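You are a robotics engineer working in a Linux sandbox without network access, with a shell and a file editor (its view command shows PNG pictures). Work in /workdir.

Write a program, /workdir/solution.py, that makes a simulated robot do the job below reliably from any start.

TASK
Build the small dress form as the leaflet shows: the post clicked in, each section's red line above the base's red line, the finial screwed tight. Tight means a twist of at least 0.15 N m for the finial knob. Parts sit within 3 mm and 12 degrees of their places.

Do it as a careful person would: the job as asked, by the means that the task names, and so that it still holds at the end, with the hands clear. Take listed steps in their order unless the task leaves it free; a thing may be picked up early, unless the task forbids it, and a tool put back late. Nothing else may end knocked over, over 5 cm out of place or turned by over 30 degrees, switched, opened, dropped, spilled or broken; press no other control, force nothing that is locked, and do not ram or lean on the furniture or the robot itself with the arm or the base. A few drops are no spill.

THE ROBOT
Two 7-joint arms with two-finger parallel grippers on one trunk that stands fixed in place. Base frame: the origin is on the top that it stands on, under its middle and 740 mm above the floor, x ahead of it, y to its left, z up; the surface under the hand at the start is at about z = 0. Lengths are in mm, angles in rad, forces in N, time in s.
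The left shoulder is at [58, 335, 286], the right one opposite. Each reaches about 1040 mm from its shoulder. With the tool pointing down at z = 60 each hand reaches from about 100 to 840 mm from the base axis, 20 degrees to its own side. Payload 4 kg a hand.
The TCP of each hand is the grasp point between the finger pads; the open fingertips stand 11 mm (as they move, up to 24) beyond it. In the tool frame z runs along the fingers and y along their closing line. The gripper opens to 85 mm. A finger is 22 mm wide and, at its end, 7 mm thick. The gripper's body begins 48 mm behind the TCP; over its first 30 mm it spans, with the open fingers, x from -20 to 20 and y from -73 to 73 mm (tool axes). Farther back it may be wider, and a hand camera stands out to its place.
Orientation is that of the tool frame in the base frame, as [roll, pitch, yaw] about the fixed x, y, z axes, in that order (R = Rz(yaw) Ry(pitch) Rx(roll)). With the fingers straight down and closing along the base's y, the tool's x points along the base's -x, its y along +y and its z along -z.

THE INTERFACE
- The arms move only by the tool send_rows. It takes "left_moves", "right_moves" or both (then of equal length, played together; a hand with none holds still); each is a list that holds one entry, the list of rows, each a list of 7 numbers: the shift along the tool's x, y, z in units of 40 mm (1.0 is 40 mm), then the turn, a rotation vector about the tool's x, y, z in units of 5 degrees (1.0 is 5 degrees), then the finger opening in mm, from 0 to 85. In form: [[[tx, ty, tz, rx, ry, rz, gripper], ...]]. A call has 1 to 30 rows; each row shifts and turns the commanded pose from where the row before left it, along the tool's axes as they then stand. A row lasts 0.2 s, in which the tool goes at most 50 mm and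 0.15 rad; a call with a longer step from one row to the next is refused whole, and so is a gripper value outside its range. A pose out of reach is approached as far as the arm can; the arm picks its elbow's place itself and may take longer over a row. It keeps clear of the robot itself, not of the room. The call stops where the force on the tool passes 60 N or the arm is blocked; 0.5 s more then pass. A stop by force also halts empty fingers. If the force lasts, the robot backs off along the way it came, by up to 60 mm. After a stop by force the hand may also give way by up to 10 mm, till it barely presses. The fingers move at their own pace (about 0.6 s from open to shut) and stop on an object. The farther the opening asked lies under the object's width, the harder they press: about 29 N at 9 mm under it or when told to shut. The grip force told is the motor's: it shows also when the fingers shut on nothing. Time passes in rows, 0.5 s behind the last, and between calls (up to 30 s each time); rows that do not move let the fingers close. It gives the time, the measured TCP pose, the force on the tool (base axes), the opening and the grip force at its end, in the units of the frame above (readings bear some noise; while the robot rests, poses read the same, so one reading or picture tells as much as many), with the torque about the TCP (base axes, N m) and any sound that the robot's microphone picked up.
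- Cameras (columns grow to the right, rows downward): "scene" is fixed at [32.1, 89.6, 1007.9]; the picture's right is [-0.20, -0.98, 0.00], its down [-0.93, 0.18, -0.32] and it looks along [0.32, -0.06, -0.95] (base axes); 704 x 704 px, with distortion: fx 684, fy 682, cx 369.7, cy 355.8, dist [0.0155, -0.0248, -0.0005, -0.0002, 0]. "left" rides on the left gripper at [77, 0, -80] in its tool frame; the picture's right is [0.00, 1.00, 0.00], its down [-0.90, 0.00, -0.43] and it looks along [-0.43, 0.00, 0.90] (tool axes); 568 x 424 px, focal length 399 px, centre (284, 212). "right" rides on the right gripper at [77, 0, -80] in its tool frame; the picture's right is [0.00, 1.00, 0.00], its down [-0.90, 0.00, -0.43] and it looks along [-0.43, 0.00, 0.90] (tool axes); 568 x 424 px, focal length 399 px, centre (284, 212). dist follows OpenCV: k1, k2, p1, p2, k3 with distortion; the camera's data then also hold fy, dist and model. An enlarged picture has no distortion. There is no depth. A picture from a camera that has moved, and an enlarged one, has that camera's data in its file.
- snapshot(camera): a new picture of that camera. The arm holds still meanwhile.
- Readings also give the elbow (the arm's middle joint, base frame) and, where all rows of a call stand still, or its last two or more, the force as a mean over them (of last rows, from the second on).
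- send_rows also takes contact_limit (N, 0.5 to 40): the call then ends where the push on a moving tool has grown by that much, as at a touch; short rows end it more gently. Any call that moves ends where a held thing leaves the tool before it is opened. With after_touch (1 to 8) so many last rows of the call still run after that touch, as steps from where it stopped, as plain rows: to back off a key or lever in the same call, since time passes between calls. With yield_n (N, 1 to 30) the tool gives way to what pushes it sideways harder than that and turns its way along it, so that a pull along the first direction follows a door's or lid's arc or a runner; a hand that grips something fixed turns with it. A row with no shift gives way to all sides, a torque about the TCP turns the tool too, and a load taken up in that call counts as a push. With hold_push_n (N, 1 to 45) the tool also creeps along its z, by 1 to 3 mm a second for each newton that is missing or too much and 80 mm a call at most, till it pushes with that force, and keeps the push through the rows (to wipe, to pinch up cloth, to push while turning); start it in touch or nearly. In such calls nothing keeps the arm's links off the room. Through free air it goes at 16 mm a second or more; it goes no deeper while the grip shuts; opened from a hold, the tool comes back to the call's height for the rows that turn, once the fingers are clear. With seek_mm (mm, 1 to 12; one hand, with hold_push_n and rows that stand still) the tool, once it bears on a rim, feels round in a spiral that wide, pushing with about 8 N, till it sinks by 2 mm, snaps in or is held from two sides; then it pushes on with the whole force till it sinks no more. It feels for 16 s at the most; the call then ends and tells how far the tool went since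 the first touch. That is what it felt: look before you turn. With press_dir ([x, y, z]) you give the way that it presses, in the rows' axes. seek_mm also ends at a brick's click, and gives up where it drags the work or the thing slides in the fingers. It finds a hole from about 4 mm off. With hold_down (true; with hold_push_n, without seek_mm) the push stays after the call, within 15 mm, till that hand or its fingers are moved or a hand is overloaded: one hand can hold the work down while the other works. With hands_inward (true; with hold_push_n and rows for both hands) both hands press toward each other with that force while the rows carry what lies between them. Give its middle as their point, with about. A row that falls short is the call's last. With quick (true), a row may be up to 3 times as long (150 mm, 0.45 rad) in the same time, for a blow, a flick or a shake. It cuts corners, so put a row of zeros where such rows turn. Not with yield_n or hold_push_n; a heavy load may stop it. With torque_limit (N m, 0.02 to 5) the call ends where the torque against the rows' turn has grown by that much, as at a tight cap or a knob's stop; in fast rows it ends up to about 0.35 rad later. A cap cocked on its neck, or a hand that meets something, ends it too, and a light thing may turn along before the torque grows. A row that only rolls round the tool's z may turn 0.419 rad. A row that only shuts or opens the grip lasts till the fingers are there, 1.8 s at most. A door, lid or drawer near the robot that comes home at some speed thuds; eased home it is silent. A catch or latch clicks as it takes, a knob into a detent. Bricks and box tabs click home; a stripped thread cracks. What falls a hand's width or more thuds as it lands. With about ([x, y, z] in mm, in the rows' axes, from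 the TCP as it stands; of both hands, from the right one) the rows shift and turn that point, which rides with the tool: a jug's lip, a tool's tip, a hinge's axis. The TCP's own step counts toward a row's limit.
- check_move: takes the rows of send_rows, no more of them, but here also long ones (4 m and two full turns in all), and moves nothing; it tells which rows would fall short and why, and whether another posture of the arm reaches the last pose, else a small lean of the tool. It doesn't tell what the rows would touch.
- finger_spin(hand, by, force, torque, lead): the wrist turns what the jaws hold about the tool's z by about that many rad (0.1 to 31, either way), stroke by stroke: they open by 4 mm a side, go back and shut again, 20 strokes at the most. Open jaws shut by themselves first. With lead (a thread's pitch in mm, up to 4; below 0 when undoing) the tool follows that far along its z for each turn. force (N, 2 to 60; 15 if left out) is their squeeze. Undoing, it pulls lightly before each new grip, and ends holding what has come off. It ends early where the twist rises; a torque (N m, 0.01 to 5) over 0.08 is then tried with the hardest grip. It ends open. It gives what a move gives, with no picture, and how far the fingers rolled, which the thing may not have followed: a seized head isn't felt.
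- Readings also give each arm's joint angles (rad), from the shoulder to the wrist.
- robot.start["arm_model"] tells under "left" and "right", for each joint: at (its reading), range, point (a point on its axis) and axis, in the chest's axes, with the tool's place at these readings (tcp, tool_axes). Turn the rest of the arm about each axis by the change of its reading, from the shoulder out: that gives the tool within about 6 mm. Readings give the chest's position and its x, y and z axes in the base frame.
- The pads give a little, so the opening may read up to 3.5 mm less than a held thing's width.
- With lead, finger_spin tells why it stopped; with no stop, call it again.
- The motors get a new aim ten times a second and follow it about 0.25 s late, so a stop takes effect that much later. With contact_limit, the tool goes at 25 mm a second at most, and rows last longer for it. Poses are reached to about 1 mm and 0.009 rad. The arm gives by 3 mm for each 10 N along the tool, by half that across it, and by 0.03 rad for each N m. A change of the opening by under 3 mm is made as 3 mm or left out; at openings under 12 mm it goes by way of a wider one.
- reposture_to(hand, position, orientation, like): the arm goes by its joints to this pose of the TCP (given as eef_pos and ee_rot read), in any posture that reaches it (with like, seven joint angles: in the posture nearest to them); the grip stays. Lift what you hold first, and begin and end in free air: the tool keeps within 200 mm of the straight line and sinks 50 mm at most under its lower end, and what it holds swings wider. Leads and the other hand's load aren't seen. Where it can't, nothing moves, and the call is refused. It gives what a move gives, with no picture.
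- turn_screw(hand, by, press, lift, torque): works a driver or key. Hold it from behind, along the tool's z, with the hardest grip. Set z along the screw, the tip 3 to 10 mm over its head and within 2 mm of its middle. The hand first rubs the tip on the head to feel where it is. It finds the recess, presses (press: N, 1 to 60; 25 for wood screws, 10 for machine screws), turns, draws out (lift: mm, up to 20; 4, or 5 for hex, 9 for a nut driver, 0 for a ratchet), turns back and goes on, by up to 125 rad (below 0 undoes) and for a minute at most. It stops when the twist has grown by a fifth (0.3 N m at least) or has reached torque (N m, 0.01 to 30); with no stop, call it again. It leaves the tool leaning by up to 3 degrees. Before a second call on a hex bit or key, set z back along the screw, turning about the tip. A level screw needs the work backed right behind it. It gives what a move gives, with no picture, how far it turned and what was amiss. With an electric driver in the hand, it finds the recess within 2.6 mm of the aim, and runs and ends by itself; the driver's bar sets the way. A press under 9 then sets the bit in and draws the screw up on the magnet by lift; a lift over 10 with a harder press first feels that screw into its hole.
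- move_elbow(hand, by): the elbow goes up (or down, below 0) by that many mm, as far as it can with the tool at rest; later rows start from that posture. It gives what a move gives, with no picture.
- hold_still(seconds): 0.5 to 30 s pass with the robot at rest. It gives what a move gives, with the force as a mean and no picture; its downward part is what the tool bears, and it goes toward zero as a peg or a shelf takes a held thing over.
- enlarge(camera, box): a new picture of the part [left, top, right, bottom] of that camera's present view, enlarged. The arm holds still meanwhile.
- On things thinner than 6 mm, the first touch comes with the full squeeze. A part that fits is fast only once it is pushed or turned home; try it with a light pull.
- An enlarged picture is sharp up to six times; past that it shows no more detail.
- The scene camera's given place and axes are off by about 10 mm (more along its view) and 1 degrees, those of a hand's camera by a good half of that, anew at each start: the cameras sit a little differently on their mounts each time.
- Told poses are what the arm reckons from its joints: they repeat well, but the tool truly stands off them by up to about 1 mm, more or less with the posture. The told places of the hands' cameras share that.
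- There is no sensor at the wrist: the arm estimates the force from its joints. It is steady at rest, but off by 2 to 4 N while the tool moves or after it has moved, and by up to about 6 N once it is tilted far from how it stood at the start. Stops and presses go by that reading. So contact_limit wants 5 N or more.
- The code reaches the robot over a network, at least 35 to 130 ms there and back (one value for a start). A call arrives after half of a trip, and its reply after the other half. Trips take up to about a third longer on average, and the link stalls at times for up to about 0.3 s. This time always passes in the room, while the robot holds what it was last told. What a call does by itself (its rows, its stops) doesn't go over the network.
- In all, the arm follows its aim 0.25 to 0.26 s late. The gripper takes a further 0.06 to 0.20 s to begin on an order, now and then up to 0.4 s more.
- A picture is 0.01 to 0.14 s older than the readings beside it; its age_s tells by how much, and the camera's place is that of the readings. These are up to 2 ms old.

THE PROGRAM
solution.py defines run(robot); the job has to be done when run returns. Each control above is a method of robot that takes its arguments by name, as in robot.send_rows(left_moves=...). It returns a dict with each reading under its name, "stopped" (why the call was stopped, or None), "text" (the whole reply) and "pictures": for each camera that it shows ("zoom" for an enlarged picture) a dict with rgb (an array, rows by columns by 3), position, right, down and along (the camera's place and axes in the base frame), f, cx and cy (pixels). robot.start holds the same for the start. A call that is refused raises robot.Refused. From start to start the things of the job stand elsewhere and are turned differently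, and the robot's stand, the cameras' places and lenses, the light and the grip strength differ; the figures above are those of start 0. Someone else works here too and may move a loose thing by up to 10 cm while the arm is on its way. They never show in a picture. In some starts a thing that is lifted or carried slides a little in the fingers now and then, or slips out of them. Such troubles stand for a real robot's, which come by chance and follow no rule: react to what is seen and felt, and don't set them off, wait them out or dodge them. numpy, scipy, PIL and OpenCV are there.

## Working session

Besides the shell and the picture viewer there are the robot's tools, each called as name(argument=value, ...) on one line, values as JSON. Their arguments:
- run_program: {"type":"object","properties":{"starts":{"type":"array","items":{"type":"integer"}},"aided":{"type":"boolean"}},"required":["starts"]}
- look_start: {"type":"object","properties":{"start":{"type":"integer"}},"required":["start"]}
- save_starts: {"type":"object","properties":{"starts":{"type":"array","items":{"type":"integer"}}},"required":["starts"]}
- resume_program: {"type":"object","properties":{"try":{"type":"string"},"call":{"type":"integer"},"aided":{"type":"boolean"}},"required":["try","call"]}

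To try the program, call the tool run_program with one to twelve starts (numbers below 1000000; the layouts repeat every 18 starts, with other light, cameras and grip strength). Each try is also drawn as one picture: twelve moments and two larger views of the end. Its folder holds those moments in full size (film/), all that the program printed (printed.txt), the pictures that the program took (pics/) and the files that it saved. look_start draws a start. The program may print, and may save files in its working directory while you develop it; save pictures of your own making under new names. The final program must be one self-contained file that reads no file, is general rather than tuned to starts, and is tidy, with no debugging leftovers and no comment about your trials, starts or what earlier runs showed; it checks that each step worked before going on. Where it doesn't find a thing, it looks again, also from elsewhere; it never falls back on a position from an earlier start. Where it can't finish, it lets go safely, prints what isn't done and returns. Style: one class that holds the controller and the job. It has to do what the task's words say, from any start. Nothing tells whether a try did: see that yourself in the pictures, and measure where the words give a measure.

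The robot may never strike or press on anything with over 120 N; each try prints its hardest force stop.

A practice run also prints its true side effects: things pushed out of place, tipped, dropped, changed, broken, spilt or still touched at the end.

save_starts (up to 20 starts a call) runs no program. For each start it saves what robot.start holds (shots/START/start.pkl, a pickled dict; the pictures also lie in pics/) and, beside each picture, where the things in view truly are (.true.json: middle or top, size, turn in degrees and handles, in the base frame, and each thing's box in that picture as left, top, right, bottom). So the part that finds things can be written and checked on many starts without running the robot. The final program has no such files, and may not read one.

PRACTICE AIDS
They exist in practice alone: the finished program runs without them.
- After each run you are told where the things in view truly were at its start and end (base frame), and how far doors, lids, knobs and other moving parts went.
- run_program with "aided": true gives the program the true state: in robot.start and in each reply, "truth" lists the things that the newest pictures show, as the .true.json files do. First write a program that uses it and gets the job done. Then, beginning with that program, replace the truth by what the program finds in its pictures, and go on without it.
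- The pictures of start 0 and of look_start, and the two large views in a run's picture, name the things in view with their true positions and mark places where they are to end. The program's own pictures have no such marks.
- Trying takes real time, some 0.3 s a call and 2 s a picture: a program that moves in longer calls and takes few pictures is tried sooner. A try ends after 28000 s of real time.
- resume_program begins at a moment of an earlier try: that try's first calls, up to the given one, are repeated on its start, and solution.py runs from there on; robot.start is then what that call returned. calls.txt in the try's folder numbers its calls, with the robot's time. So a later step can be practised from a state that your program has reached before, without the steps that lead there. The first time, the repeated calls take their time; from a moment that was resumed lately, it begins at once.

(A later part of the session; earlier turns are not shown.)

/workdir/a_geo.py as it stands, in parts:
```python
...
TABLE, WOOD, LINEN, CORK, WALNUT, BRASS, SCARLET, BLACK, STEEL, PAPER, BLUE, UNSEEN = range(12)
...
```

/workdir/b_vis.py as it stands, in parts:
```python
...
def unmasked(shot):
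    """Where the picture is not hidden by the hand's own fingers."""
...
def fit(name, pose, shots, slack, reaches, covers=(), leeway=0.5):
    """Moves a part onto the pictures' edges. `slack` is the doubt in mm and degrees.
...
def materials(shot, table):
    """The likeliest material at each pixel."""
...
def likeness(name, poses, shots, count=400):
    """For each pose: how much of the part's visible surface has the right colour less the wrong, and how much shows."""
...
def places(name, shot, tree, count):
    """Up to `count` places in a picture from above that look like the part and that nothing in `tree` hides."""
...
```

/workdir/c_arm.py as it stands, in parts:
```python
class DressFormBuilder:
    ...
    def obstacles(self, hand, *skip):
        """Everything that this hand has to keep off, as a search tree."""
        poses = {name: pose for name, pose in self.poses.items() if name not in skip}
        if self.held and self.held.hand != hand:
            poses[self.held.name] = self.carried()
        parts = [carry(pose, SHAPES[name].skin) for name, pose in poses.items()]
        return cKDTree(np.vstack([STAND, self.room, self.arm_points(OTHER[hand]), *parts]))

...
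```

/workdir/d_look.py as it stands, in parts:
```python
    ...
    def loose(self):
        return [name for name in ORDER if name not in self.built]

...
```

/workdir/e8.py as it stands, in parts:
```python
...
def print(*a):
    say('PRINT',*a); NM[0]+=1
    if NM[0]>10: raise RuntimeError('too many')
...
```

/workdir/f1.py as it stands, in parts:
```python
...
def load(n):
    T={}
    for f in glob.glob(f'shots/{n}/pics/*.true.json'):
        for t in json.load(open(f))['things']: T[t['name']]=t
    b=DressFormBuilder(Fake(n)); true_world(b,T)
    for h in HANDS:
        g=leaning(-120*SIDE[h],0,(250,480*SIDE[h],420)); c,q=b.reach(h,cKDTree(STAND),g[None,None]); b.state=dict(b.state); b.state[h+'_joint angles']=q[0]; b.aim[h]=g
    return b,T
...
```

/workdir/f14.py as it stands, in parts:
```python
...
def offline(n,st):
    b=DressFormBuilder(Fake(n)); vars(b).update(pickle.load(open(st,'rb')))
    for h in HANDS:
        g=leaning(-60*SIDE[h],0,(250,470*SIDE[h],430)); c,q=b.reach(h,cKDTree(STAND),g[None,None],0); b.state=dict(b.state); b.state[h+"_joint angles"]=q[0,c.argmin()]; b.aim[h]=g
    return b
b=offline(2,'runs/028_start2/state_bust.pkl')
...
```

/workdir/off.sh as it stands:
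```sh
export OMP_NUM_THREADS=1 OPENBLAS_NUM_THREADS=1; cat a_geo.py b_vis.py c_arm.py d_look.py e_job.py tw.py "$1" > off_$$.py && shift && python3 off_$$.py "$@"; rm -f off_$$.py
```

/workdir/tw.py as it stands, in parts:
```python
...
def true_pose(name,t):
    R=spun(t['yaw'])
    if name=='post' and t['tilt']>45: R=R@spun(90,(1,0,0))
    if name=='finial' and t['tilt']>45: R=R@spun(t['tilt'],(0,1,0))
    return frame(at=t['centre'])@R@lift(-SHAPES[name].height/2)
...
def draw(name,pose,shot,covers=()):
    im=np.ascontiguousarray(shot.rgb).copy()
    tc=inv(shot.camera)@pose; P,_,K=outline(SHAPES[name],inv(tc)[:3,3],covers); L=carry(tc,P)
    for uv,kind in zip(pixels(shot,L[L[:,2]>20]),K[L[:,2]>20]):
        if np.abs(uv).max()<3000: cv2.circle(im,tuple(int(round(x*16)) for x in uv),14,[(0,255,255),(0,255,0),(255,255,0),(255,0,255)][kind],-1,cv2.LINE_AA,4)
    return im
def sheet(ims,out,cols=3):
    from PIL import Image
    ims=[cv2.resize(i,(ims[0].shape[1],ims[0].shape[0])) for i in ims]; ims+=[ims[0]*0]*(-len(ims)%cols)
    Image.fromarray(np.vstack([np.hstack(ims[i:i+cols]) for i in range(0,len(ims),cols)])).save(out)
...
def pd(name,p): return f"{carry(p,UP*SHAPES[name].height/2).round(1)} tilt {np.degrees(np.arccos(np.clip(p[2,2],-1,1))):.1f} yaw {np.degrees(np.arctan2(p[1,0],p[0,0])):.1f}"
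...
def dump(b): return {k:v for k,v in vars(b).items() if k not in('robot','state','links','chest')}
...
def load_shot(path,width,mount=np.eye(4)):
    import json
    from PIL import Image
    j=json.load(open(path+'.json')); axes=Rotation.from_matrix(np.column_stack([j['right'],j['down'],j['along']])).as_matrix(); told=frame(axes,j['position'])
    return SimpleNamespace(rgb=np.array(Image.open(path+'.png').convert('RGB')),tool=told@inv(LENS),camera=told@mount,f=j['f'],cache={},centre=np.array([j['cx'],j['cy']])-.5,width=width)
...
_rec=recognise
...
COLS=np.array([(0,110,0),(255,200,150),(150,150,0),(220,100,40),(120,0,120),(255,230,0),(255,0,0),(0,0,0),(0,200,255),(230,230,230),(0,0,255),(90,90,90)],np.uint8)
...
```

```bash
cd /workdir && awk '/install disc/{p=1} /install finial/{p=0} p' runs/037_start42/trace.txt | cut -c1-170; echo; echo ==== 45;  awk '/install shoulder/{p=1} p' runs/037_start45/trace.txt | grep -v "> survey \[\]" | cut -c1-150 | head -64
```

```text
[342 t779] install disc
  plan right y0 L-20 [ 0.  0. 28.] w 32.0 50 None
[344 t786] take right disc .
    fit 53 approach disc 2 0.96 [-1.2  -0.3   0.03  0.69  0.87 -0.  ] [452.6 -64.7  11. ] tilt 26.8 yaw -143.6
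    fit 54 approach disc 4 0.93 [-0.32  0.01 -0.4   0.08  0.36 -0.  ] [452.7 -64.5  10.5] tilt 26.4 yaw -143.7
    jaws 0 31.7 28.6
     ! 359 815.4 send_rows ['stopped in row 6 (right hand): the held thing left the tool; the commanded pose is now the measured one']
PRINT disc: it slipped out of the fingers; trying again
[359 t815] recover disc
    fit 55 recover base 2 0.75 [ 0.34  0.31  1.03  0.   -0.   -0.2 ] [370.9  59.2  15. ] tilt 0.0 yaw -98.2
[368 t839] locate disc
    fit 56 locate disc 2 0.30 [ 1.14  0.27  3.3   2.01  0.29 -0.01] [371.   58.1 242.1] tilt 2.0 yaw -98.2
    fit 58 locate disc 2 0.30 [ 0.41 -0.03 -1.08  4.56 -0.32  0.  ] [370.8  58.8 242.7] tilt 4.6 yaw -98.2
[375 t863] search ['disc'] [237.  11. 183.]
[375 t863] survey [260.  11.] 0 ['disc', 'finial']
    rec disc 3 0.91 [451.  -63.6  12.7] tilt 28.1 yaw 137.3
    rec finial 3 0.42 [451.2 -63.4  14.7] tilt 27.6 yaw 5.0
    rec disc 3 0.34 [ 284.8 -326.3   17. ] tilt 76.4 yaw 56.9
    rec finial 3 0.83 [ 289.8 -325.6   22.7] tilt 95.4 yaw 65.4
   -> survey ['disc', 'finial']
   -> search True
  plan left y0 L-20 [ 0.  0. 28.] w 32.0 50 None
[393 t908] take left disc .
    fit 60 approach disc 2 0.94 [-1.05  0.29 -0.69  0.44  0.54  0.  ] [451.7 -63.8  10.3] tilt 27.6 yaw -174.5
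    fit 61 approach disc 4 0.94 [-0.03  0.02 -0.04 -0.    0.09 -0.  ] [451.7 -63.9  10.2] tilt 27.3 yaw -174.5
    jaws 0 31.7 28.8
PRINT disc: it slipped out of the fingers; trying again
[408 t938] recover disc
    fit 62 recover base 2 0.79 [ 0.77 -0.24  0.6  -0.01 -0.01 -0.07] [370.5  58.5  14.6] tilt 0.0 yaw -98.3
[415 t953] locate disc
    fit 63 locate disc 2 0.53 [-0.85  3.07  2.31  7.61 -0.48 -0.  ] [373.7  58.9 241.1] tilt 7.6 yaw -98.3
TRUE disc [] want [370.5  58.5 238.8] tilt 0.0 yaw -98.3

==== 45
[448 t1016] install shoulder
  plan left y180 L0 [ 0.  0. 60.] w 25.8 50 None
[450 t1022] take left shoulder .
    fit 75 approach shoulder 2 0.69 [-0.3   1.87 -0.48 -0.    0.57 -0.66] [515.5 298.9  28.7] tilt 13.0 yaw 82.6
    fit 76 approach shoulder 4 0.69 [ 0.08 -0.02 -0.3  -0.04  0.05  0.03] [515.5 299.   28.5] tilt 13.0 yaw 82.7
    jaws 0 22.9 41.9
    jaws 22.4 24.7 7.0
    fit 77 check_hold shoulder 1 0.51 [ 0.65  1.86 -1.6   3.1   0.06  2.29] [514.1 300.3  87. ] tilt 15.9 yaw 84.9
[467 t1045] bring . 88.20000000000002
     ! 469 1049.2 reposture_to ['heard: thud', 'stopped (left hand): the held thing left the tool; the commanded pose is now the measured one']
PRINT shoulder: it slipped out of the fingers; trying again
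[469 t1049] recover shoulder
    fit 78 recover base 2 0.72 [ 0.62 -1.33  0.76  0.    0.    0.07] [317.3 -35.6  14.8] tilt 0.0 yaw 65.9
[475 t1060] locate shoulder
    fit 79 locate shoulder 2 0.12 [-3.42  0.01  1.89  3.72  0.04  3.09] [316.4 -38.9 211.7] tilt 3.7 yaw 69.0
    fit 81 locate shoulder 2 0.17 [-0.46  3.58 -2.96  6.82 -2.86  4.73] [314.6 -35.3 211.8] tilt 7.4 yaw 70.5
    fit 83 locate shoulder 2 0.09 [ 0.64  0.15 -2.77 -3.49 -2.38  0.12] [316.8 -35.1 254.4] tilt 4.2 yaw 66.1
    fit 85 locate shoulder 2 0.10 [-1.94  4.1   0.32 -6.15 -0.52  1.67] [311.9 -35.4 262.5] tilt 6.2 yaw 67.6
    fit 87 locate shoulder 2 0.09 [-1.72 -0.23 -1.06 -4.73  1.19 -2.03] [315.9 -36.4 256.1] tilt 4.9 yaw 43.8
    fit 89 locate shoulder 2 0.10 [ 3.75 -1.   -0.62 -4.59  0.01  2.34] [317.9 -31.9 256.6] tilt 4.6 yaw 88.2
[487 t1090] search ['shoulder'] [181.  13. 184.]
[487 t1090] survey [260.  13.] 0 ['shoulder']
[500 t1119] survey [260.  13.] -90.0 ['shoulder']
[511 t1145] survey (270, 60) -90 ['shoulder']
[522 t1170] survey (270, -60) 90 ['shoulder']
[538 t1211] survey (310, 240) 0 ['shoulder']
[550 t1240] survey (310, -240) 0 ['shoulder']
[564 t1273] survey (400, 330) 0 ['shoulder']
[578 t1308] survey (260, 380) -60 ['shoulder']
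[583 t1323] survey (400, -330) 0 ['shoulder']
[598 t1357] survey (260, -380) 60 ['shoulder']
   -> search False
PRINT shoulder: it is nowhere to be seen; trying again
[603 t1372] recover shoulder
    fit 91 recover base 2 0.66 [ 0.08  0.45  0.11  0.   -0.01  0.05] [316.9 -35.4  14.1] tilt 0.0 yaw 66.0
[612 t1394] locate shoulder
    fit 92 locate shoulder 2 0.11 [ 3.41  0.   -4.64  4.17  4.01 -5.02] [319.1 -32.  205.1] tilt 5.8 yaw 61.1
    fit 94 locate shoulder 2 0.10 [-0.88  0.52 -2.98  0.38 -3.27  0.46] [316.  -36.4 211.8] tilt 3.3 yaw 66.4
    fit 96 locate shoulder 2 0.09 [-0.52  1.29  2.54  0.3  -2.56  7.49] [315.4 -35.7 259.7] tilt 2.6 yaw 73.4
    fit 98 locate shoulder 2 0.09 [ 0.88 -0.48  2.75  3.33 -3.92  4.45] [317.9 -35.4 264.9] tilt 5.1 yaw 70.3
    fit 100 locate shoulder 2 0.10 [-3.57 -0.19  0.95  2.76 -1.79  1.64] [314.7 -38.5 258.1] tilt 3.3 yaw 47.5
    fit 102 locate shoulder 2 0.09 [-0.66  0.7   1.83 -2.55  0.58 -1.44] [315.8 -35.9 259. ] tilt 2.6 yaw 84.5
[623 t1420] search ['shoulder'] [343. 105. 183.]
[623 t1420] survey [343. 105.] 0 ['shoulder']
[636 t1449] survey [343. 105.] -90.0 ['shoulder']
[647 t1477] survey (270, 60) -90 ['shoulder']
[658 t1502] survey (310, 240) 0 ['shoulder']
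[669 t1529] survey (270, -60) 90 ['shoulder']
[684 t1568] survey (400, 330) 0 ['shoulder']
[698 t1603] survey (260, 380) -60 ['shoulder']
[703 t1618] survey (310, -240) 0 ['shoulder']
[717 t1643] survey (400, -330) 0 ['shoulder']
[731 t1681] survey (260, -380) 60 ['shoulder']
   -> search False
PRINT shoulder: it is nowhere to be seen; trying again
[736 t1696] recover shoulder
    fit 104 recover base 2 0.71 [-0.05 -0.49  0.13  0.   -0.    0.08] [317.3 -35.6  14.1] tilt 0.0 yaw 66.0
[745 t1719] locate shoulder
    fit 105 locate shoulder 2 0.11 [ 1.91  0.17 -4.8   4.19  6.23 -1.8 ] [318.9 -33.2 204.9] tilt 7.5 yaw 64.5
    fit 107 locate shoulder 2 0.11 [-1.2   2.14 -2.86  3.16 -3.83  2.58] [315.1 -36.5 211.9] tilt 5.0 yaw 68.5
    fit 109 locate shoulder 2 0.09 [-0.55  1.04  3.77  0.49 -1.92  6.55] [316.1 -36.  261. ] tilt 2.0 yaw 72.6
    fit 111 locate shoulder 2 0.10 [ 1.17 -0.27  2.69  5.19 -2.69  3.84] [318.6 -35.3 264.9] tilt 5.8 yaw 69.8
    fit 113 locate shoulder 2 0.10 [-3.41 -0.36  0.73  2.91 -1.62  1.23] [315.4 -38.8 257.9] tilt 3.3 yaw 47.2
    fit 115 locate shoulder 2 0.09 [-1.03  0.43  3.27 -1.55  0.23 -3.7 ] [316.6 -36.5 260.5] tilt 1.6 yaw 82.3
```

```bash
cd /workdir && for s in 39 43 45 57; do echo "=== $s"; grep -B9 "no view of it" runs/037_start$s/trace.txt | cut -c1-160; done; echo ==== 46; awk '/install post/{p=1} /does not go/{p=0} p' runs/037_start46/trace.txt | cut -c1-170 | head -50; cat f14.py f20.py
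```

```text
=== 39
    fit 2 check_hold post 1 0.87 [ 0.49 -2.78 -0.81  0.63 -0.09 -0.85] [ 276.7 -344.2   85.7] tilt 89.9 yaw 1.5
[101 t212] bring . 38.0
   -> bring .
[103 t224] line_up .
    way left 12 None None 8.2
    way left 12 None None 7.5
    way left 11 0 5 1.9
     ! refused reposture_to it found no way there; nothing moved
     ! refused reposture_to it found no way there; nothing moved
PRINT post: there is no view of it; trying again
=== 43
    jaws 0 50.5 33.5
    jaws 50.0 52.5 9.7
    fit 11 check_hold hip 1 0.76 [-1.57 -0.49 -0.53 -0.1  -0.12  0.88] [335.2 247.   91.2] tilt 0.4 yaw 84.9
[144 t303] bring . 220.2
   -> bring .
[147 t312] line_up .
    way right 12 None None 6.6
    way right 12 None None 5.5
    way right 7 None None 8.1
PRINT hip: there is no view of it; trying again
=== 45
    fit 40 approach waist 2 0.68 [ 1.25  0.26 -0.12  0.17  0.11 -0.78] [454.8 166.2  31.5] tilt 0.3 yaw -74.6
    fit 41 approach waist 4 0.71 [ 0.44  0.03 -0.02 -0.02 -0.13  0.09] [455.1 165.6  31.5] tilt 0.2 yaw -74.5
    jaws 0 40.8 37.5
    jaws 40.3 42.9 11.7
    fit 42 check_hold waist 1 0.74 [ 2.29  1.39  0.76 -0.14 -2.59  0.83] [456.8 164.4  93. ] tilt 2.8 yaw -73.4
[298 t624] bring . 175.2
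   -> bring .
[302 t634] line_up .
    way right 11 None None 6.4
PRINT waist: there is no view of it; trying again
=== 57
    fit 2 check_hold post 1 0.87 [ 0.53 -0.55 -0.36  0.15  0.29  0.49] [ 276.3 -343.    84.5] tilt 90.5 yaw 1.9
[101 t210] bring . 38.0
   -> bring .
[103 t222] line_up .
    way left 12 None None 8.2
    way left 12 None None 7.5
    way left 10 0 5 1.4
     ! refused reposture_to it found no way there; nothing moved
     ! refused reposture_to it found no way there; nothing moved
PRINT post: there is no view of it; trying again
==== 46
[91 t175] install post
  plan left y90 L-55 [ 0. 11. 87.] w 13.6 32 None
[92 t180] take left post .
    fit 0 approach post 2 0.45 [-0.22 -8.28 -4.63 -1.05 -0.33 -1.62] [ 385.1 -356.2   28.2] tilt 90.3 yaw 176.3
    fit 1 approach post 1 0.39 [-0.28  0.27  0.45 -0.01 -0.02  0.24] [ 385.4 -356.5   28.3] tilt 90.5 yaw 176.3
    fit 2 approach post 4 0.42 [-0.07  0.03 -0.69  0.2   0.02  1.64] [ 385.1 -357.6   28. ] tilt 90.7 yaw 176.3
    jaws 0 13.9 23.5
    fit 3 check_hold post 1 0.27 [ 0.07  0.02  0.14  0.05 -0.11  0.25] [ 385.1 -357.5   88.9] tilt 91.2 yaw 175.9
    fit 4 hold_in post 1 0.38 [ 0.37 -2.84  9.35  0.45  0.07  1.69] [ 385.5 -348.4   85.7] tilt 91.6 yaw 176.0
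[109 t213] bring . 38.0
   -> bring .
[111 t221] line_up .
    fit 5 line_up base 2 0.66 [ 1.2  -1.52 -0.6   0.01 -0.    0.23] [403.4 -91.2  13.4] tilt 0.0 yaw -93.6
    fit 7 hold_in post 2 0.31 [-1.8   2.58 -0.23 -0.95 -0.05 -4.49] [402.1 -91.7 169.8] tilt 0.9 yaw 81.7
    steer True [403.43 -91.19  48.  ] [-0.  0.  0.] [2.0, -1.8, -3.8]
    steer True [403.43 -91.19  31.  ] [-0.  0.  0.] [1.7, -2.5, 0.1]
   -> line_up True
[119 t240] click_post
     ! 120 241.5 send_rows ['stopped in row 4 (left hand): contact']
     ! 122 244.1 send_rows ['stopped in row 6 (left hand): contact']
    steer False [403.43 -91.19  16.  ] [ 0.   0.  16.1] [3.1, -2.2, -1.1]
     ! 123 261.3 send_rows ['the left tool went since the first touch: [-0.1, -1.6, -1.6]']
    press (15,) {'seek_mm': 3} [403.31 -92.98  30.68] 20.7 [4.7, -0.1, 6.3]
   -> click_post False
[124 t263] line_up .
    fit 9 line_up base 2 0.46 [ 0.28  0.51 -0.11  0.01  0.    0.07] [403.9 -91.5  13.9] tilt 0.0 yaw -93.5
    fit 11 hold_in post 2 0.30 [-0.06 -0.14  0.3  -0.08 -0.68 -3.6 ] [401.5 -95.5 165.9] tilt 0.5 yaw 82.8
    steer True [403.93 -91.5   48.  ] [0. 0. 0.] [2.4, -1.7, -2.4]
    fit 13 line_up base 2 0.57 [-0.2  -0.34  0.16  0.01  0.01  0.24] [403.6 -91.3  14.2] tilt 0.0 yaw -93.2
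    fit 15 hold_in post 2 0.29 [ 0.46  2.06  0.46 -0.65  0.25  3.79] [401.7 -90.8 170.5] tilt 0.7 yaw 90.3
    steer True [403.6  -91.28  48.  ] [0. 0. 0.] [3.2, -0.4, -4.4]
    steer True [403.6  -91.28  31.  ] [0. 0. 0.] [4.3, -1.7, -1.8]
   -> line_up True
[137 t294] click_post
     ! 138 295.5 send_rows ['stopped in row 4 (left hand): contact']
     ! 140 298.3 send_rows ['stopped in row 6 (left hand): contact']
    steer False [403.6  -91.28  16.  ] [ 0.   0.  15.8] [3.4, -1.3, -0.5]
     ! 141 315.5 send_rows ['the left tool went since the first touch: [2.7, 0.9, -1.5]']
    press (15,) {'seek_mm': 3} [406.26 -90.63  30.02] 20.0 [1.3, -1.5, 8.8]
   -> click_post False
[142 t317] line_up .
    fit 17 line_up base 2 0.54 [-0.33  0.1  -0.13  0.    0.01  0.17] [403.7 -91.   13.9] tilt 0.0 yaw -93.1
    fit 19 hold_in post 2 0.29 [ 2.5  -0.69  0.98  1.93  1.53  2.23] [408.1 -87.1 166.9] tilt 2.5 yaw 89.0
    steer True [403.72 -90.95  48.  ] [ 0.  0. -0.] [1.3, -1.4, -1.2]
    fit 21 line_up base 2 0.50 [ 0.19 -0.02 -0.08  0.01  0.01  0.1 ] [403.7 -91.1  13.9] tilt 0.0 yaw -93.0
    fit 23 hold_in post 2 0.30 [-2.41 -1.43  0.78  0.56 -0.65 -5.62] [405.1 -93.6 170.8] tilt 0.9 yaw 81.3
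    steer True [403.68 -91.14  48.  ] [0. 0. 0.] [1.1, 0.1, -1.4]
    steer True [403.68 -91.14  31.  ] [-0.  0.  0.] [3.3, -0.4, 1.2]
   -> line_up True
[155 t348] click_post
class Fake:
    def __init__(s,n): s.start=pickle.load(open(f'shots/{n}/start.pkl','rb'))
def offline(n,st):
    b=DressFormBuilder(Fake(n)); vars(b).update(pickle.load(open(st,'rb')))
    for h in HANDS:
        g=leaning(-60*SIDE[h],0,(250,470*SIDE[h],430)); c,q=b.reach(h,cKDTree(STAND),g[None,None],0); b.state=dict(b.state); b.state[h+"_joint angles"]=q[0,c.argmin()]; b.aim[h]=g
    return b
b=offline(2,'runs/028_start2/state_bust.pkl')
h,i,pl=b.plan('bust',[]); g=grips('bust')[i]; print(h,desc(g.pose))
c,q=b.rate_grips(h,'bust',[g],b.seat('bust')[None],b.entry('bust')+20,False); print(c,q)
q=q[0]
for z in (130,110,90,50,0):
    q,_=b.solve(h,q,(lift(z)@b.seat('bust')@g.pose)[None],8); t,p,_=b.chain(h,q); print(z,q,p[0,[1,3,5]].round().tolist(),b.arm_gap(h,b.obstacles(h,'bust'),q))
exec(open('f14.py').read().split("b=offline")[0])
import sys
n=int(sys.argv[1]); name=sys.argv[3]
b=offline(n%18,f'runs/{sys.argv[2]}_start{n}/state_{name}.pkl')
P=b.poses[name]; print(pd(name,P))
exec(open('ksim.py').read().split('class Ref')[0]); T=truth(n%18)
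for k,t in T.items():
    if 'leaflet' in k or 'board' in k: print(k,t['centre'],t['size'],t['yaw'])
tree=b.obstacles('left',name); out=[]
for g in grips(name,9):
    tools=P@SYMMETRY[name]@g.pose
    gap=np.min([b.hand_gap(tree,tools,hand_balls(round(w))) for w in (g.width,g.gape)],0); k=gap.argmax()
    bl=hand_balls(round(g.gape)); c=carry(tools[k],bl[:,:3]); d,i=tree.query(c); j=(d-bl[:,3]).argmin()
    out.append((gap[k],desc(tools[k]),desc(g.pose),bl[j],tree.data[i[j]].round(),[b.rate_grips(h,name,[g],P@SYMMETRY[name],60,True)[0].min().round(1) for h in HANDS],[b.reach(h,tree,tools[k][None,None],0)[0].min().round(1) for h in HANDS]))
for o in sorted(out,key=lambda o:-o[0])[:14]: print(round(o[0],1),*o[1:5],*o[5],*o[6])
from PIL import Image
Image.fromarray(plot(b,T)).resize((1440,740)).save('v/m.png')
```

```bash
cd /workdir && ls runs/037_start45/pics | sed -n '1,4p;$p'; ls runs/037_start45/pics | wc -l; sed -n '487,500p' runs/037_start45/calls.txt | tr '\n' ';'; cat f25.py; python3 - <<'E'
import pickle
s=pickle.load(open('shots/0/start.pkl','rb')); print(s['arm_model']['left']['range'])
E
```

```text
000_left.json
000_left.png
000_right.json
000_right.png
997_zoom.png
1036
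487 1089.7 s enlarge;488 1094.0 s reposture_to;489 1096.1 s reposture_to;490 1099.7 s reposture_to;491 1103.2 s reposture_to;492 1103.3 s snapshot;493 1104.0 s enlarge;494 1109.0 s reposture_to;495 1109.1 s snapshot;496 1109.5 s enlarge;497 1114.6 s reposture_to;498 1119.0 s reposture_to;499 1119.1 s snapshot;500 1119.5 s enlarge;import glob,json,sys,re
from PIL import Image
exec(open('ksim.py').read().split('class Ref')[0])
for d in sorted(glob.glob('runs/03[36]_start*'))[int(sys.argv[1])::2]:
    n=int(d.split('start')[1]); st=pickle.load(open(d+'/state_post.pkl','rb')); T=truth(n%18)['form post']; c=np.array(T['centre'],float)
    fs=sorted(glob.glob(d+'/pics/*.png')); wide=[i for i,f in enumerate(fs) if f.endswith('_right.png')]
    wide=[i for i in wide if i>20][:3]; shots=[]
    for i in wide:
        best=None
        for f in fs[i+1:i+7]:
            if 'zoom' not in f: break
            sh=load_shot(f[:-4],85,st['mounts']['right']); uv=pixels(sh,carry(inv(sh.camera),c))
            L=carry(inv(sh.camera),c)[2]; rad=212*L/sh.f
            if rad>100 and (best is None or norm(uv-(284,212))<best[0]): best=(norm(uv-(284,212)),sh)
        if best:
            sh=best[1]; sh.labels=np.where(unmasked(sh),materials(sh,st['table']['right']),UNSEEN); sh.labels[[0,-1]]=sh.labels[:,[0,-1]]=UNSEEN; shots.append(sh)
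    out=[]
    for off in ((0,0,0),(6,-7,0)):
        s,p=_rec('post',c+off,shots)
        sc=[np.mean([fit('post',fit('post',p@spun(a),shots,(5,5,5,8,8,.3),(8,5,3,2))[0],[sh],(2,2,2,.7,.7,.7),(2,1.5),(),.3)[1] for sh in shots]) for a in (0,90)]
        out.append(f'{s:.2f} {(carry(p,122*UP)-c).round(1)} roll {np.degrees(np.arcsin(abs(p[2,0]))):.0f} {np.round(sc,2)}')
    print(n,len(shots),*out,flush=True)
[[-3.05433, 3.05433], [-2.19911, 2.19911], [-3.05433, 3.05433], [0.03491, 2.53073], [-3.05433, 3.05433], [-2.04204, 2.04204], [-3.05433, 3.05433]]
```

```bash
cd /workdir && ls runs/037_start45/pics | grep png | sort -n | awk -F_ '$1>=486 && $1<=600' | tr '\n' ' '; cat > f26.py <<'E'
import glob,sys
from PIL import Image
exec(open('f14.py').read().split("b=offline")[0])
d='runs/037_start45'; b=offline(9,d+'/state_shoulder.pkl'); del b.poses['shoulder']
fs=sorted(glob.glob(d+'/pics/*t.png'),key=lambda f:int(f.split('/')[-1].split('_')[0])); ims=[]
tree=b.obstacles('left',*b.loose(),'base'); c=np.array([505,91,33.])
for f in fs:
    k=int(f.split('/')[-1].split('_')[0])
    if 488<k<600:
        h=f.split('_')[-1][:-4]; sh=load_shot(f[:-4],50,b.mounts[h]); sh.labels=np.where(unmasked(sh),materials(sh,b.table[h]),UNSEEN); sh.labels[[0,-1]]=sh.labels[:,[0,-1]]=UNSEEN
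        if sh.camera[2,3]>550:
            print(k,h,sh.camera[:3,3].round(),[p.round() for p in places('shoulder',sh,tree,5)],tree.query(np.linspace(c*[1,1,.6],sh.camera[:3,3],40))[0].min().round())
            if len(ims)<6: ims+=[sh.rgb,COLS[sh.labels]]
sheet(ims,'v/a.png',2)
E
sh off.sh f26.py
```

```text
496_zoom.png 500_zoom.png 507_zoom.png 509_zoom.png 512_zoom.png 514_zoom.png 519_zoom.png 525_zoom.png 527_zoom.png 532_zoom.png 535_zoom.png 537_zoom.png 540_zoom.png 545_left.png 546_zoom.png 548_left.png 549_zoom.png 552_left.png 553_zoom.png 556_left.png 557_zoom.png 560_left.png 561_zoom.png 564_left.png 565_zoom.png 567_left.png 568_zoom.png 571_left.png 572_zoom.png 575_left.png 576_zoom.png 582_right.png 583_zoom.png 586_right.png 587_zoom.png 592_right.png 593_zoom.png 597_left.png 598_zoom.png 600_left.png 545 left [272.  16. 613.] [array([504.,  96.,  20.])] 16.0
556 left [263.   1. 613.] [array([505.,  83.,  20.])] 16.0
567 left [273.  49. 613.] [array([503.,  94.,  20.])] 16.0
582 right [269. -52. 622.] [array([503., 102.,  20.])] 16.0
597 left [322. 242. 613.] [array([504.,  88.,  20.])] 16.0
```

```bash
cd /workdir && cat > f26.py <<'E'
import glob,sys
exec(open('f14.py').read().split("b=offline")[0])
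d='runs/037_start45'; b=offline(9,d+'/state_shoulder.pkl'); ims=[]
for ks,pl in (((546,549,553),(504,96,20)),((557,561,565),(505,83,20))):
    shots=[]
    for k in ks:
        sh=load_shot(f'{d}/pics/{k}_zoom',50,b.mounts['left']); sh.labels=np.where(unmasked(sh),materials(sh,b.table['left']),UNSEEN); sh.labels[[0,-1]]=sh.labels[:,[0,-1]]=UNSEEN; shots.append(sh)
    s,p=_rec('shoulder',np.array(pl,float),shots); print(s,pd('shoulder',p))
    t=true_pose('shoulder',dict(centre=[505,91,33],yaw=79,tilt=0)); t=fit('shoulder',t,shots,(5,5,5,8,8,8),(8,5,3,2))[0]; print(pd('shoulder',t),[fit('shoulder',t,[s],(2,2,2,.7,.7,.7),(2,1.5),(),.3)[1] for s in shots],likeness('shoulder',t[None],shots,1500))
    if not ims: ims=[draw('shoulder',p,s) for s in shots]+[COLS[s.labels] for s in shots]
sheet(ims,'v/a.png',3)
E
sh off.sh f26.py
```

```text
0.13656199016951423 [503.1  93.8  40.2] tilt 15.3 yaw 73.3
[506.7  94.8  36.1] tilt 5.4 yaw 78.9 [np.float64(0.18479698653780527), np.float64(0.11266019982458031), np.float64(0.10292252250337343)] (array([249.58]), array([385.11]))
0.13348947711894252 [499.4  90.2  16.9] tilt 96.3 yaw -71.9
[506.   93.8  35.5] tilt 5.2 yaw 78.3 [np.float64(0.15040664508873675), np.float64(0.12049625888254765), np.float64(0.1538553268031382)] (array([257.06]), array([387.87]))
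```

View /workdir/v/a.png

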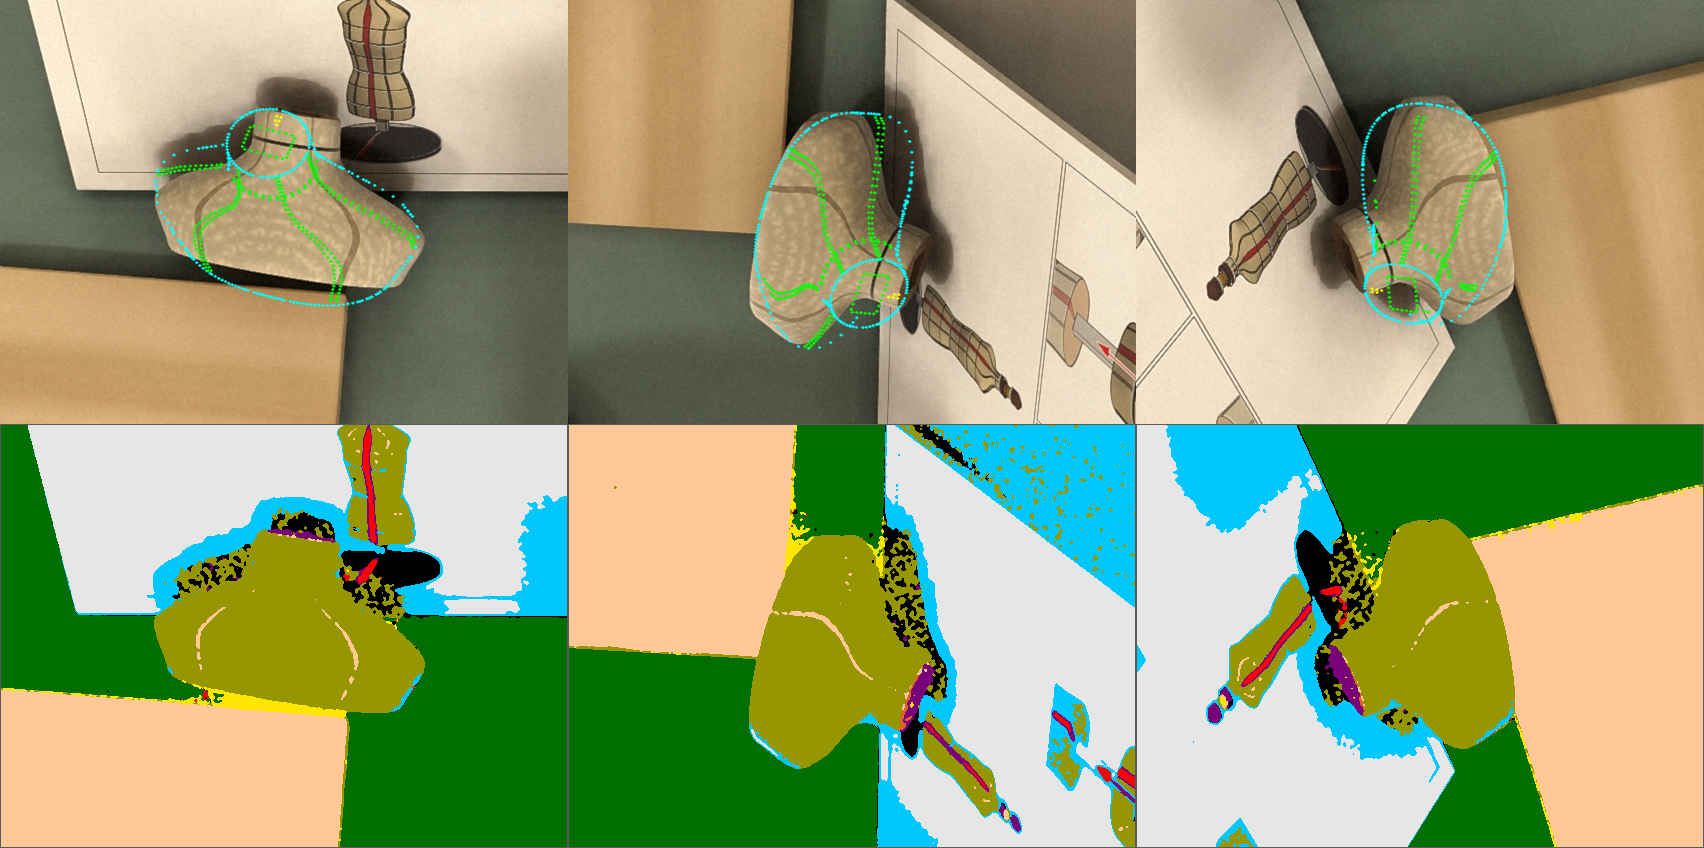

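```bash
cd /workdir && sed -n '100,112p' runs/037_start39/calls.txt | tr '\n' ';'; echo; sed -n '144,156p' runs/037_start43/calls.txt | tr '\n' ';'; echo; sed -n '298,310p' runs/037_start45/calls.txt | tr '\n' ';'; echo; grep -A14 "no view of it" runs/037_start39/trace.txt | cut -c1-150; cat > solution.py <<'E'
import pickle
def run(robot):
    pickle.dump({k:v for k,v in robot.start.items() if k!='pictures'},open('now.pkl','wb'))
E
```

```text
100 212.3 s send_rows;101 212.4 s enlarge;102 218.7 s reposture_to;103 224.0 s reposture_to;104 229.5 s reposture_to;105 232.0 s reposture_to;106 232.1 s enlarge;107 252.4 s reposture_to;108 258.1 s reposture_to;109 261.1 s reposture_to;110 263.1 s reposture_to;111 264.6 s reposture_to;112 268.1 s reposture_to;
144 303.0 s enlarge;145 308.0 s reposture_to;146 310.5 s reposture_to;147 311.7 s reposture_to;148 314.8 s reposture_to;149 318.5 s reposture_to;150 318.6 s enlarge;151 342.6 s reposture_to;152 346.1 s reposture_to;153 346.2 s enlarge;154 355.2 s reposture_to;155 357.3 s reposture_to;156 360.4 s send_rows;
298 623.9 s enlarge;299 628.2 s reposture_to;300 630.6 s reposture_to;301 633.0 s reposture_to;302 634.1 s reposture_to;303 639.8 s reposture_to;304 640.0 s enlarge;305 652.1 s reposture_to;306 652.2 s enlarge;307 663.0 s reposture_to;308 666.4 s reposture_to;309 669.9 s reposture_to;310 672.7 s send_rows;
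PRINT post: there is no view of it; trying again
[113 t265] recover post
[113 t265] put_back
    fit 3 check_hold post 1 0.78 [ 0.12 -2.65 -0.94  0.36 -0.47 -0.23] [220.8 -98.9 169.5] tilt 0.7 yaw -13.9
[116 t271] bring . 60 .
   -> bring .
[118 t283] set_down .
    steer True [ 273.24 -223.59   32.43] [0. 0. 0.] [2.2, -0.1, -0.6]
     ! 120 287.6 send_rows ['stopped in row 4 (right hand): contact']
     ! 122 290.5 send_rows ['stopped in row 7 (right hand): contact']
    steer False [ 273.24 -223.59   22.43] [0.  0.  8.4] [2.9, -0.1, 0.4]
    release [ 273.24 -223.59   30.85] [2.9, -0.1, 0.4]
    fit 4 recover base 2 0.77 [-0.05  0.74  0.45 -0.01 -0.01 -0.06] [221.  -95.9  14.4] tilt 0.0 yaw 166.3
[130 t308] locate post
    fit 5 locate post 2 0.14 [ 0.98 -0.01  1.56 -0.38 -0.05  0.27] [220.  -95.7 133.6] tilt 0.4 yaw 166.6
```

resume_program(try="037_start39", call=106)

```text
start 39: the program ran to its end; ended at 232 s after 0 calls; force stops 0; side effects: form post is still touched; picture: runs/038_start39/film.png
truly, at the start (base frame, mm): dress form base middle [221.0, -95.0, 14.0], turned 166.0 degrees; hip section middle [214.0, 281.0, 32.0], turned -2.0 degrees; waist section middle [316.0, 118.0, 32.0], turned -99.0 degrees; bust section middle [201.0, 90.0, 30.0], turned -25.0 degrees; shoulder section middle [351.0, 247.0, 33.0], turned 17.0 degrees; neck disc middle [212.0, -306.0, 14.0], turned 145.0 degrees; form post middle [275.0, -344.0, 27.0], turned 1.0 degrees; dress form leaflet middle [484.0, -108.0, 133.0], turned -88.0 degrees; post parts board middle [230.0, -345.0, 14.0], turned -89.0 degrees; torso parts board middle [252.0, 160.0, 5.0], turned -90.0 degrees
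truly, at the end (base frame, mm): dress form base middle [221.0, -95.0, 14.0], turned 166.0 degrees; hip section middle [214.0, 281.0, 32.0], turned -2.0 degrees; waist section middle [316.0, 118.0, 32.0], turned -99.0 degrees; bust section middle [201.0, 90.0, 30.0], turned -25.0 degrees; shoulder section middle [351.0, 247.0, 33.0], turned 17.0 degrees; neck disc middle [212.0, -306.0, 14.0], turned 145.0 degrees; form post middle [221.0, -97.0, 169.0], turned -14.0 degrees; finial knob middle [170.0, -445.0, 22.0], turned -145.0 degrees; dress form leaflet middle [484.0, -108.0, 133.0], turned -88.0 degrees; torso parts board middle [252.0, 160.0, 5.0], turned -90.0 degrees; post parts board middle [231.0, -345.0, 14.0], turned -89.0 degrees
```

resume_program(try="037_start43", call=150)

```text
start 43: the program ran to its end; ended at 319 s after 0 calls; force stops 0; side effects: form hip is still touched; picture: runs/039_start43/film.png
truly, at the start (base frame, mm): dress form base middle [319.0, 8.0, 14.0], turned -97.0 degrees; hip section middle [333.0, 249.0, 32.0], turned 84.0 degrees; waist section middle [426.0, 203.0, 29.0], turned 98.0 degrees; bust section middle [166.0, 201.0, 26.0], turned -19.0 degrees; shoulder section middle [340.0, 358.0, 33.0], turned 97.0 degrees; neck disc middle [299.0, -209.0, 14.0], turned -74.0 degrees; form post middle [347.0, -240.0, 27.0], turned 0.0 degrees; finial knob middle [149.0, -182.0, 13.0], turned 113.0 degrees; dress form leaflet middle [562.0, 10.0, 133.0], turned -90.0 degrees; torso parts board middle [302.0, 260.0, 5.0], turned -90.0 degrees; post parts board middle [302.0, -240.0, 14.0], turned -90.0 degrees; blue sample shorts middle [299.0, 543.0, 31.0], its own corners (two of the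 hem, then the upper outer ends) [[258.0, 503.0, 1.0], [385.0, 531.0, 2.0], [349.0, 580.0, 2.0], [214.0, 590.0, 1.0]], the middle of its top edge [303.0, 651.0, 4.0], 23% lying open
truly, at the end (base frame, mm): dress form base middle [319.0, 8.0, 14.0], turned -97.0 degrees; hip section middle [320.0, 8.0, 296.0], turned -97.0 degrees; waist section middle [426.0, 203.0, 29.0], turned 98.0 degrees; bust section middle [166.0, 201.0, 26.0], turned -19.0 degrees; shoulder section middle [340.0, 358.0, 33.0], turned 97.0 degrees; neck disc middle [299.0, -209.0, 14.0], turned -74.0 degrees; form post middle [319.0, 8.0, 132.0], turned 81.0 degrees; finial knob middle [149.0, -182.0, 13.0], turned 113.0 degrees; dress form leaflet middle [562.0, 10.0, 133.0], turned -90.0 degrees; post parts board middle [302.0, -240.0, 14.0], turned -90.0 degrees; torso parts board middle [302.0, 260.0, 5.0], turned -90.0 degrees
```

resume_program(try="037_start45", call=304)

```text
start 45: the program ran to its end; ended at 640 s after 0 calls; force stops 0; side effects: form waist is still touched; picture: runs/040_start45/film.png
truly, at the start (base frame, mm): dress form base middle [317.0, -36.0, 14.0], turned 66.0 degrees; hip section middle [298.0, 323.0, 32.0], turned 49.0 degrees; waist section middle [455.0, 166.0, 32.0], turned -75.0 degrees; bust section middle [259.0, 199.0, 29.0], turned 172.0 degrees; shoulder section middle [516.0, 298.0, 29.0], turned 83.0 degrees; neck disc middle [284.0, -214.0, 14.0], turned -65.0 degrees; form post middle [425.0, -297.0, 27.0], turned 1.0 degrees; finial knob middle [349.0, -391.0, 22.0], turned 94.0 degrees; torso parts board middle [380.0, 218.0, 5.0], turned -94.0 degrees; dress form leaflet middle [612.0, -40.0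, 133.0], turned -90.0 degrees; post parts board middle [380.0, -298.0, 14.0], turned -89.0 degrees; blue sample shorts middle [350.0, 493.0, 31.0], its own corners (two of the hem, then the upper outer ends) [[308.0, 453.0, 1.0], [435.0, 481.0, 2.0], [400.0, 530.0, 2.0], [264.0, 540.0, 1.0]], the middle of its top edge [353.0, 601.0, 4.0], 23% lying open
truly, at the end (base frame, mm): dress form base middle [317.0, -36.0, 14.0], turned 66.0 degrees; hip section middle [316.0, -36.0, 77.0], turned 67.0 degrees; waist section middle [315.0, -36.0, 295.0], turned 64.0 degrees; bust section middle [259.0, 199.0, 29.0], turned 172.0 degrees; shoulder section middle [516.0, 298.0, 29.0], turned 83.0 degrees; neck disc middle [284.0, -214.0, 14.0], turned -65.0 degrees; form post middle [317.0, -36.0, 132.0], turned -113.0 degrees; finial knob middle [347.0, -391.0, 22.0], turned 164.0 degrees; dress form leaflet middle [612.0, -40.0, 133.0], turned -90.0 degrees; torso parts board middle [380.0, 218.0, 5.0], turned -94.0 degrees; post parts board middle [380.0, -298.0, 14.0], turned -89.0 degrees
```

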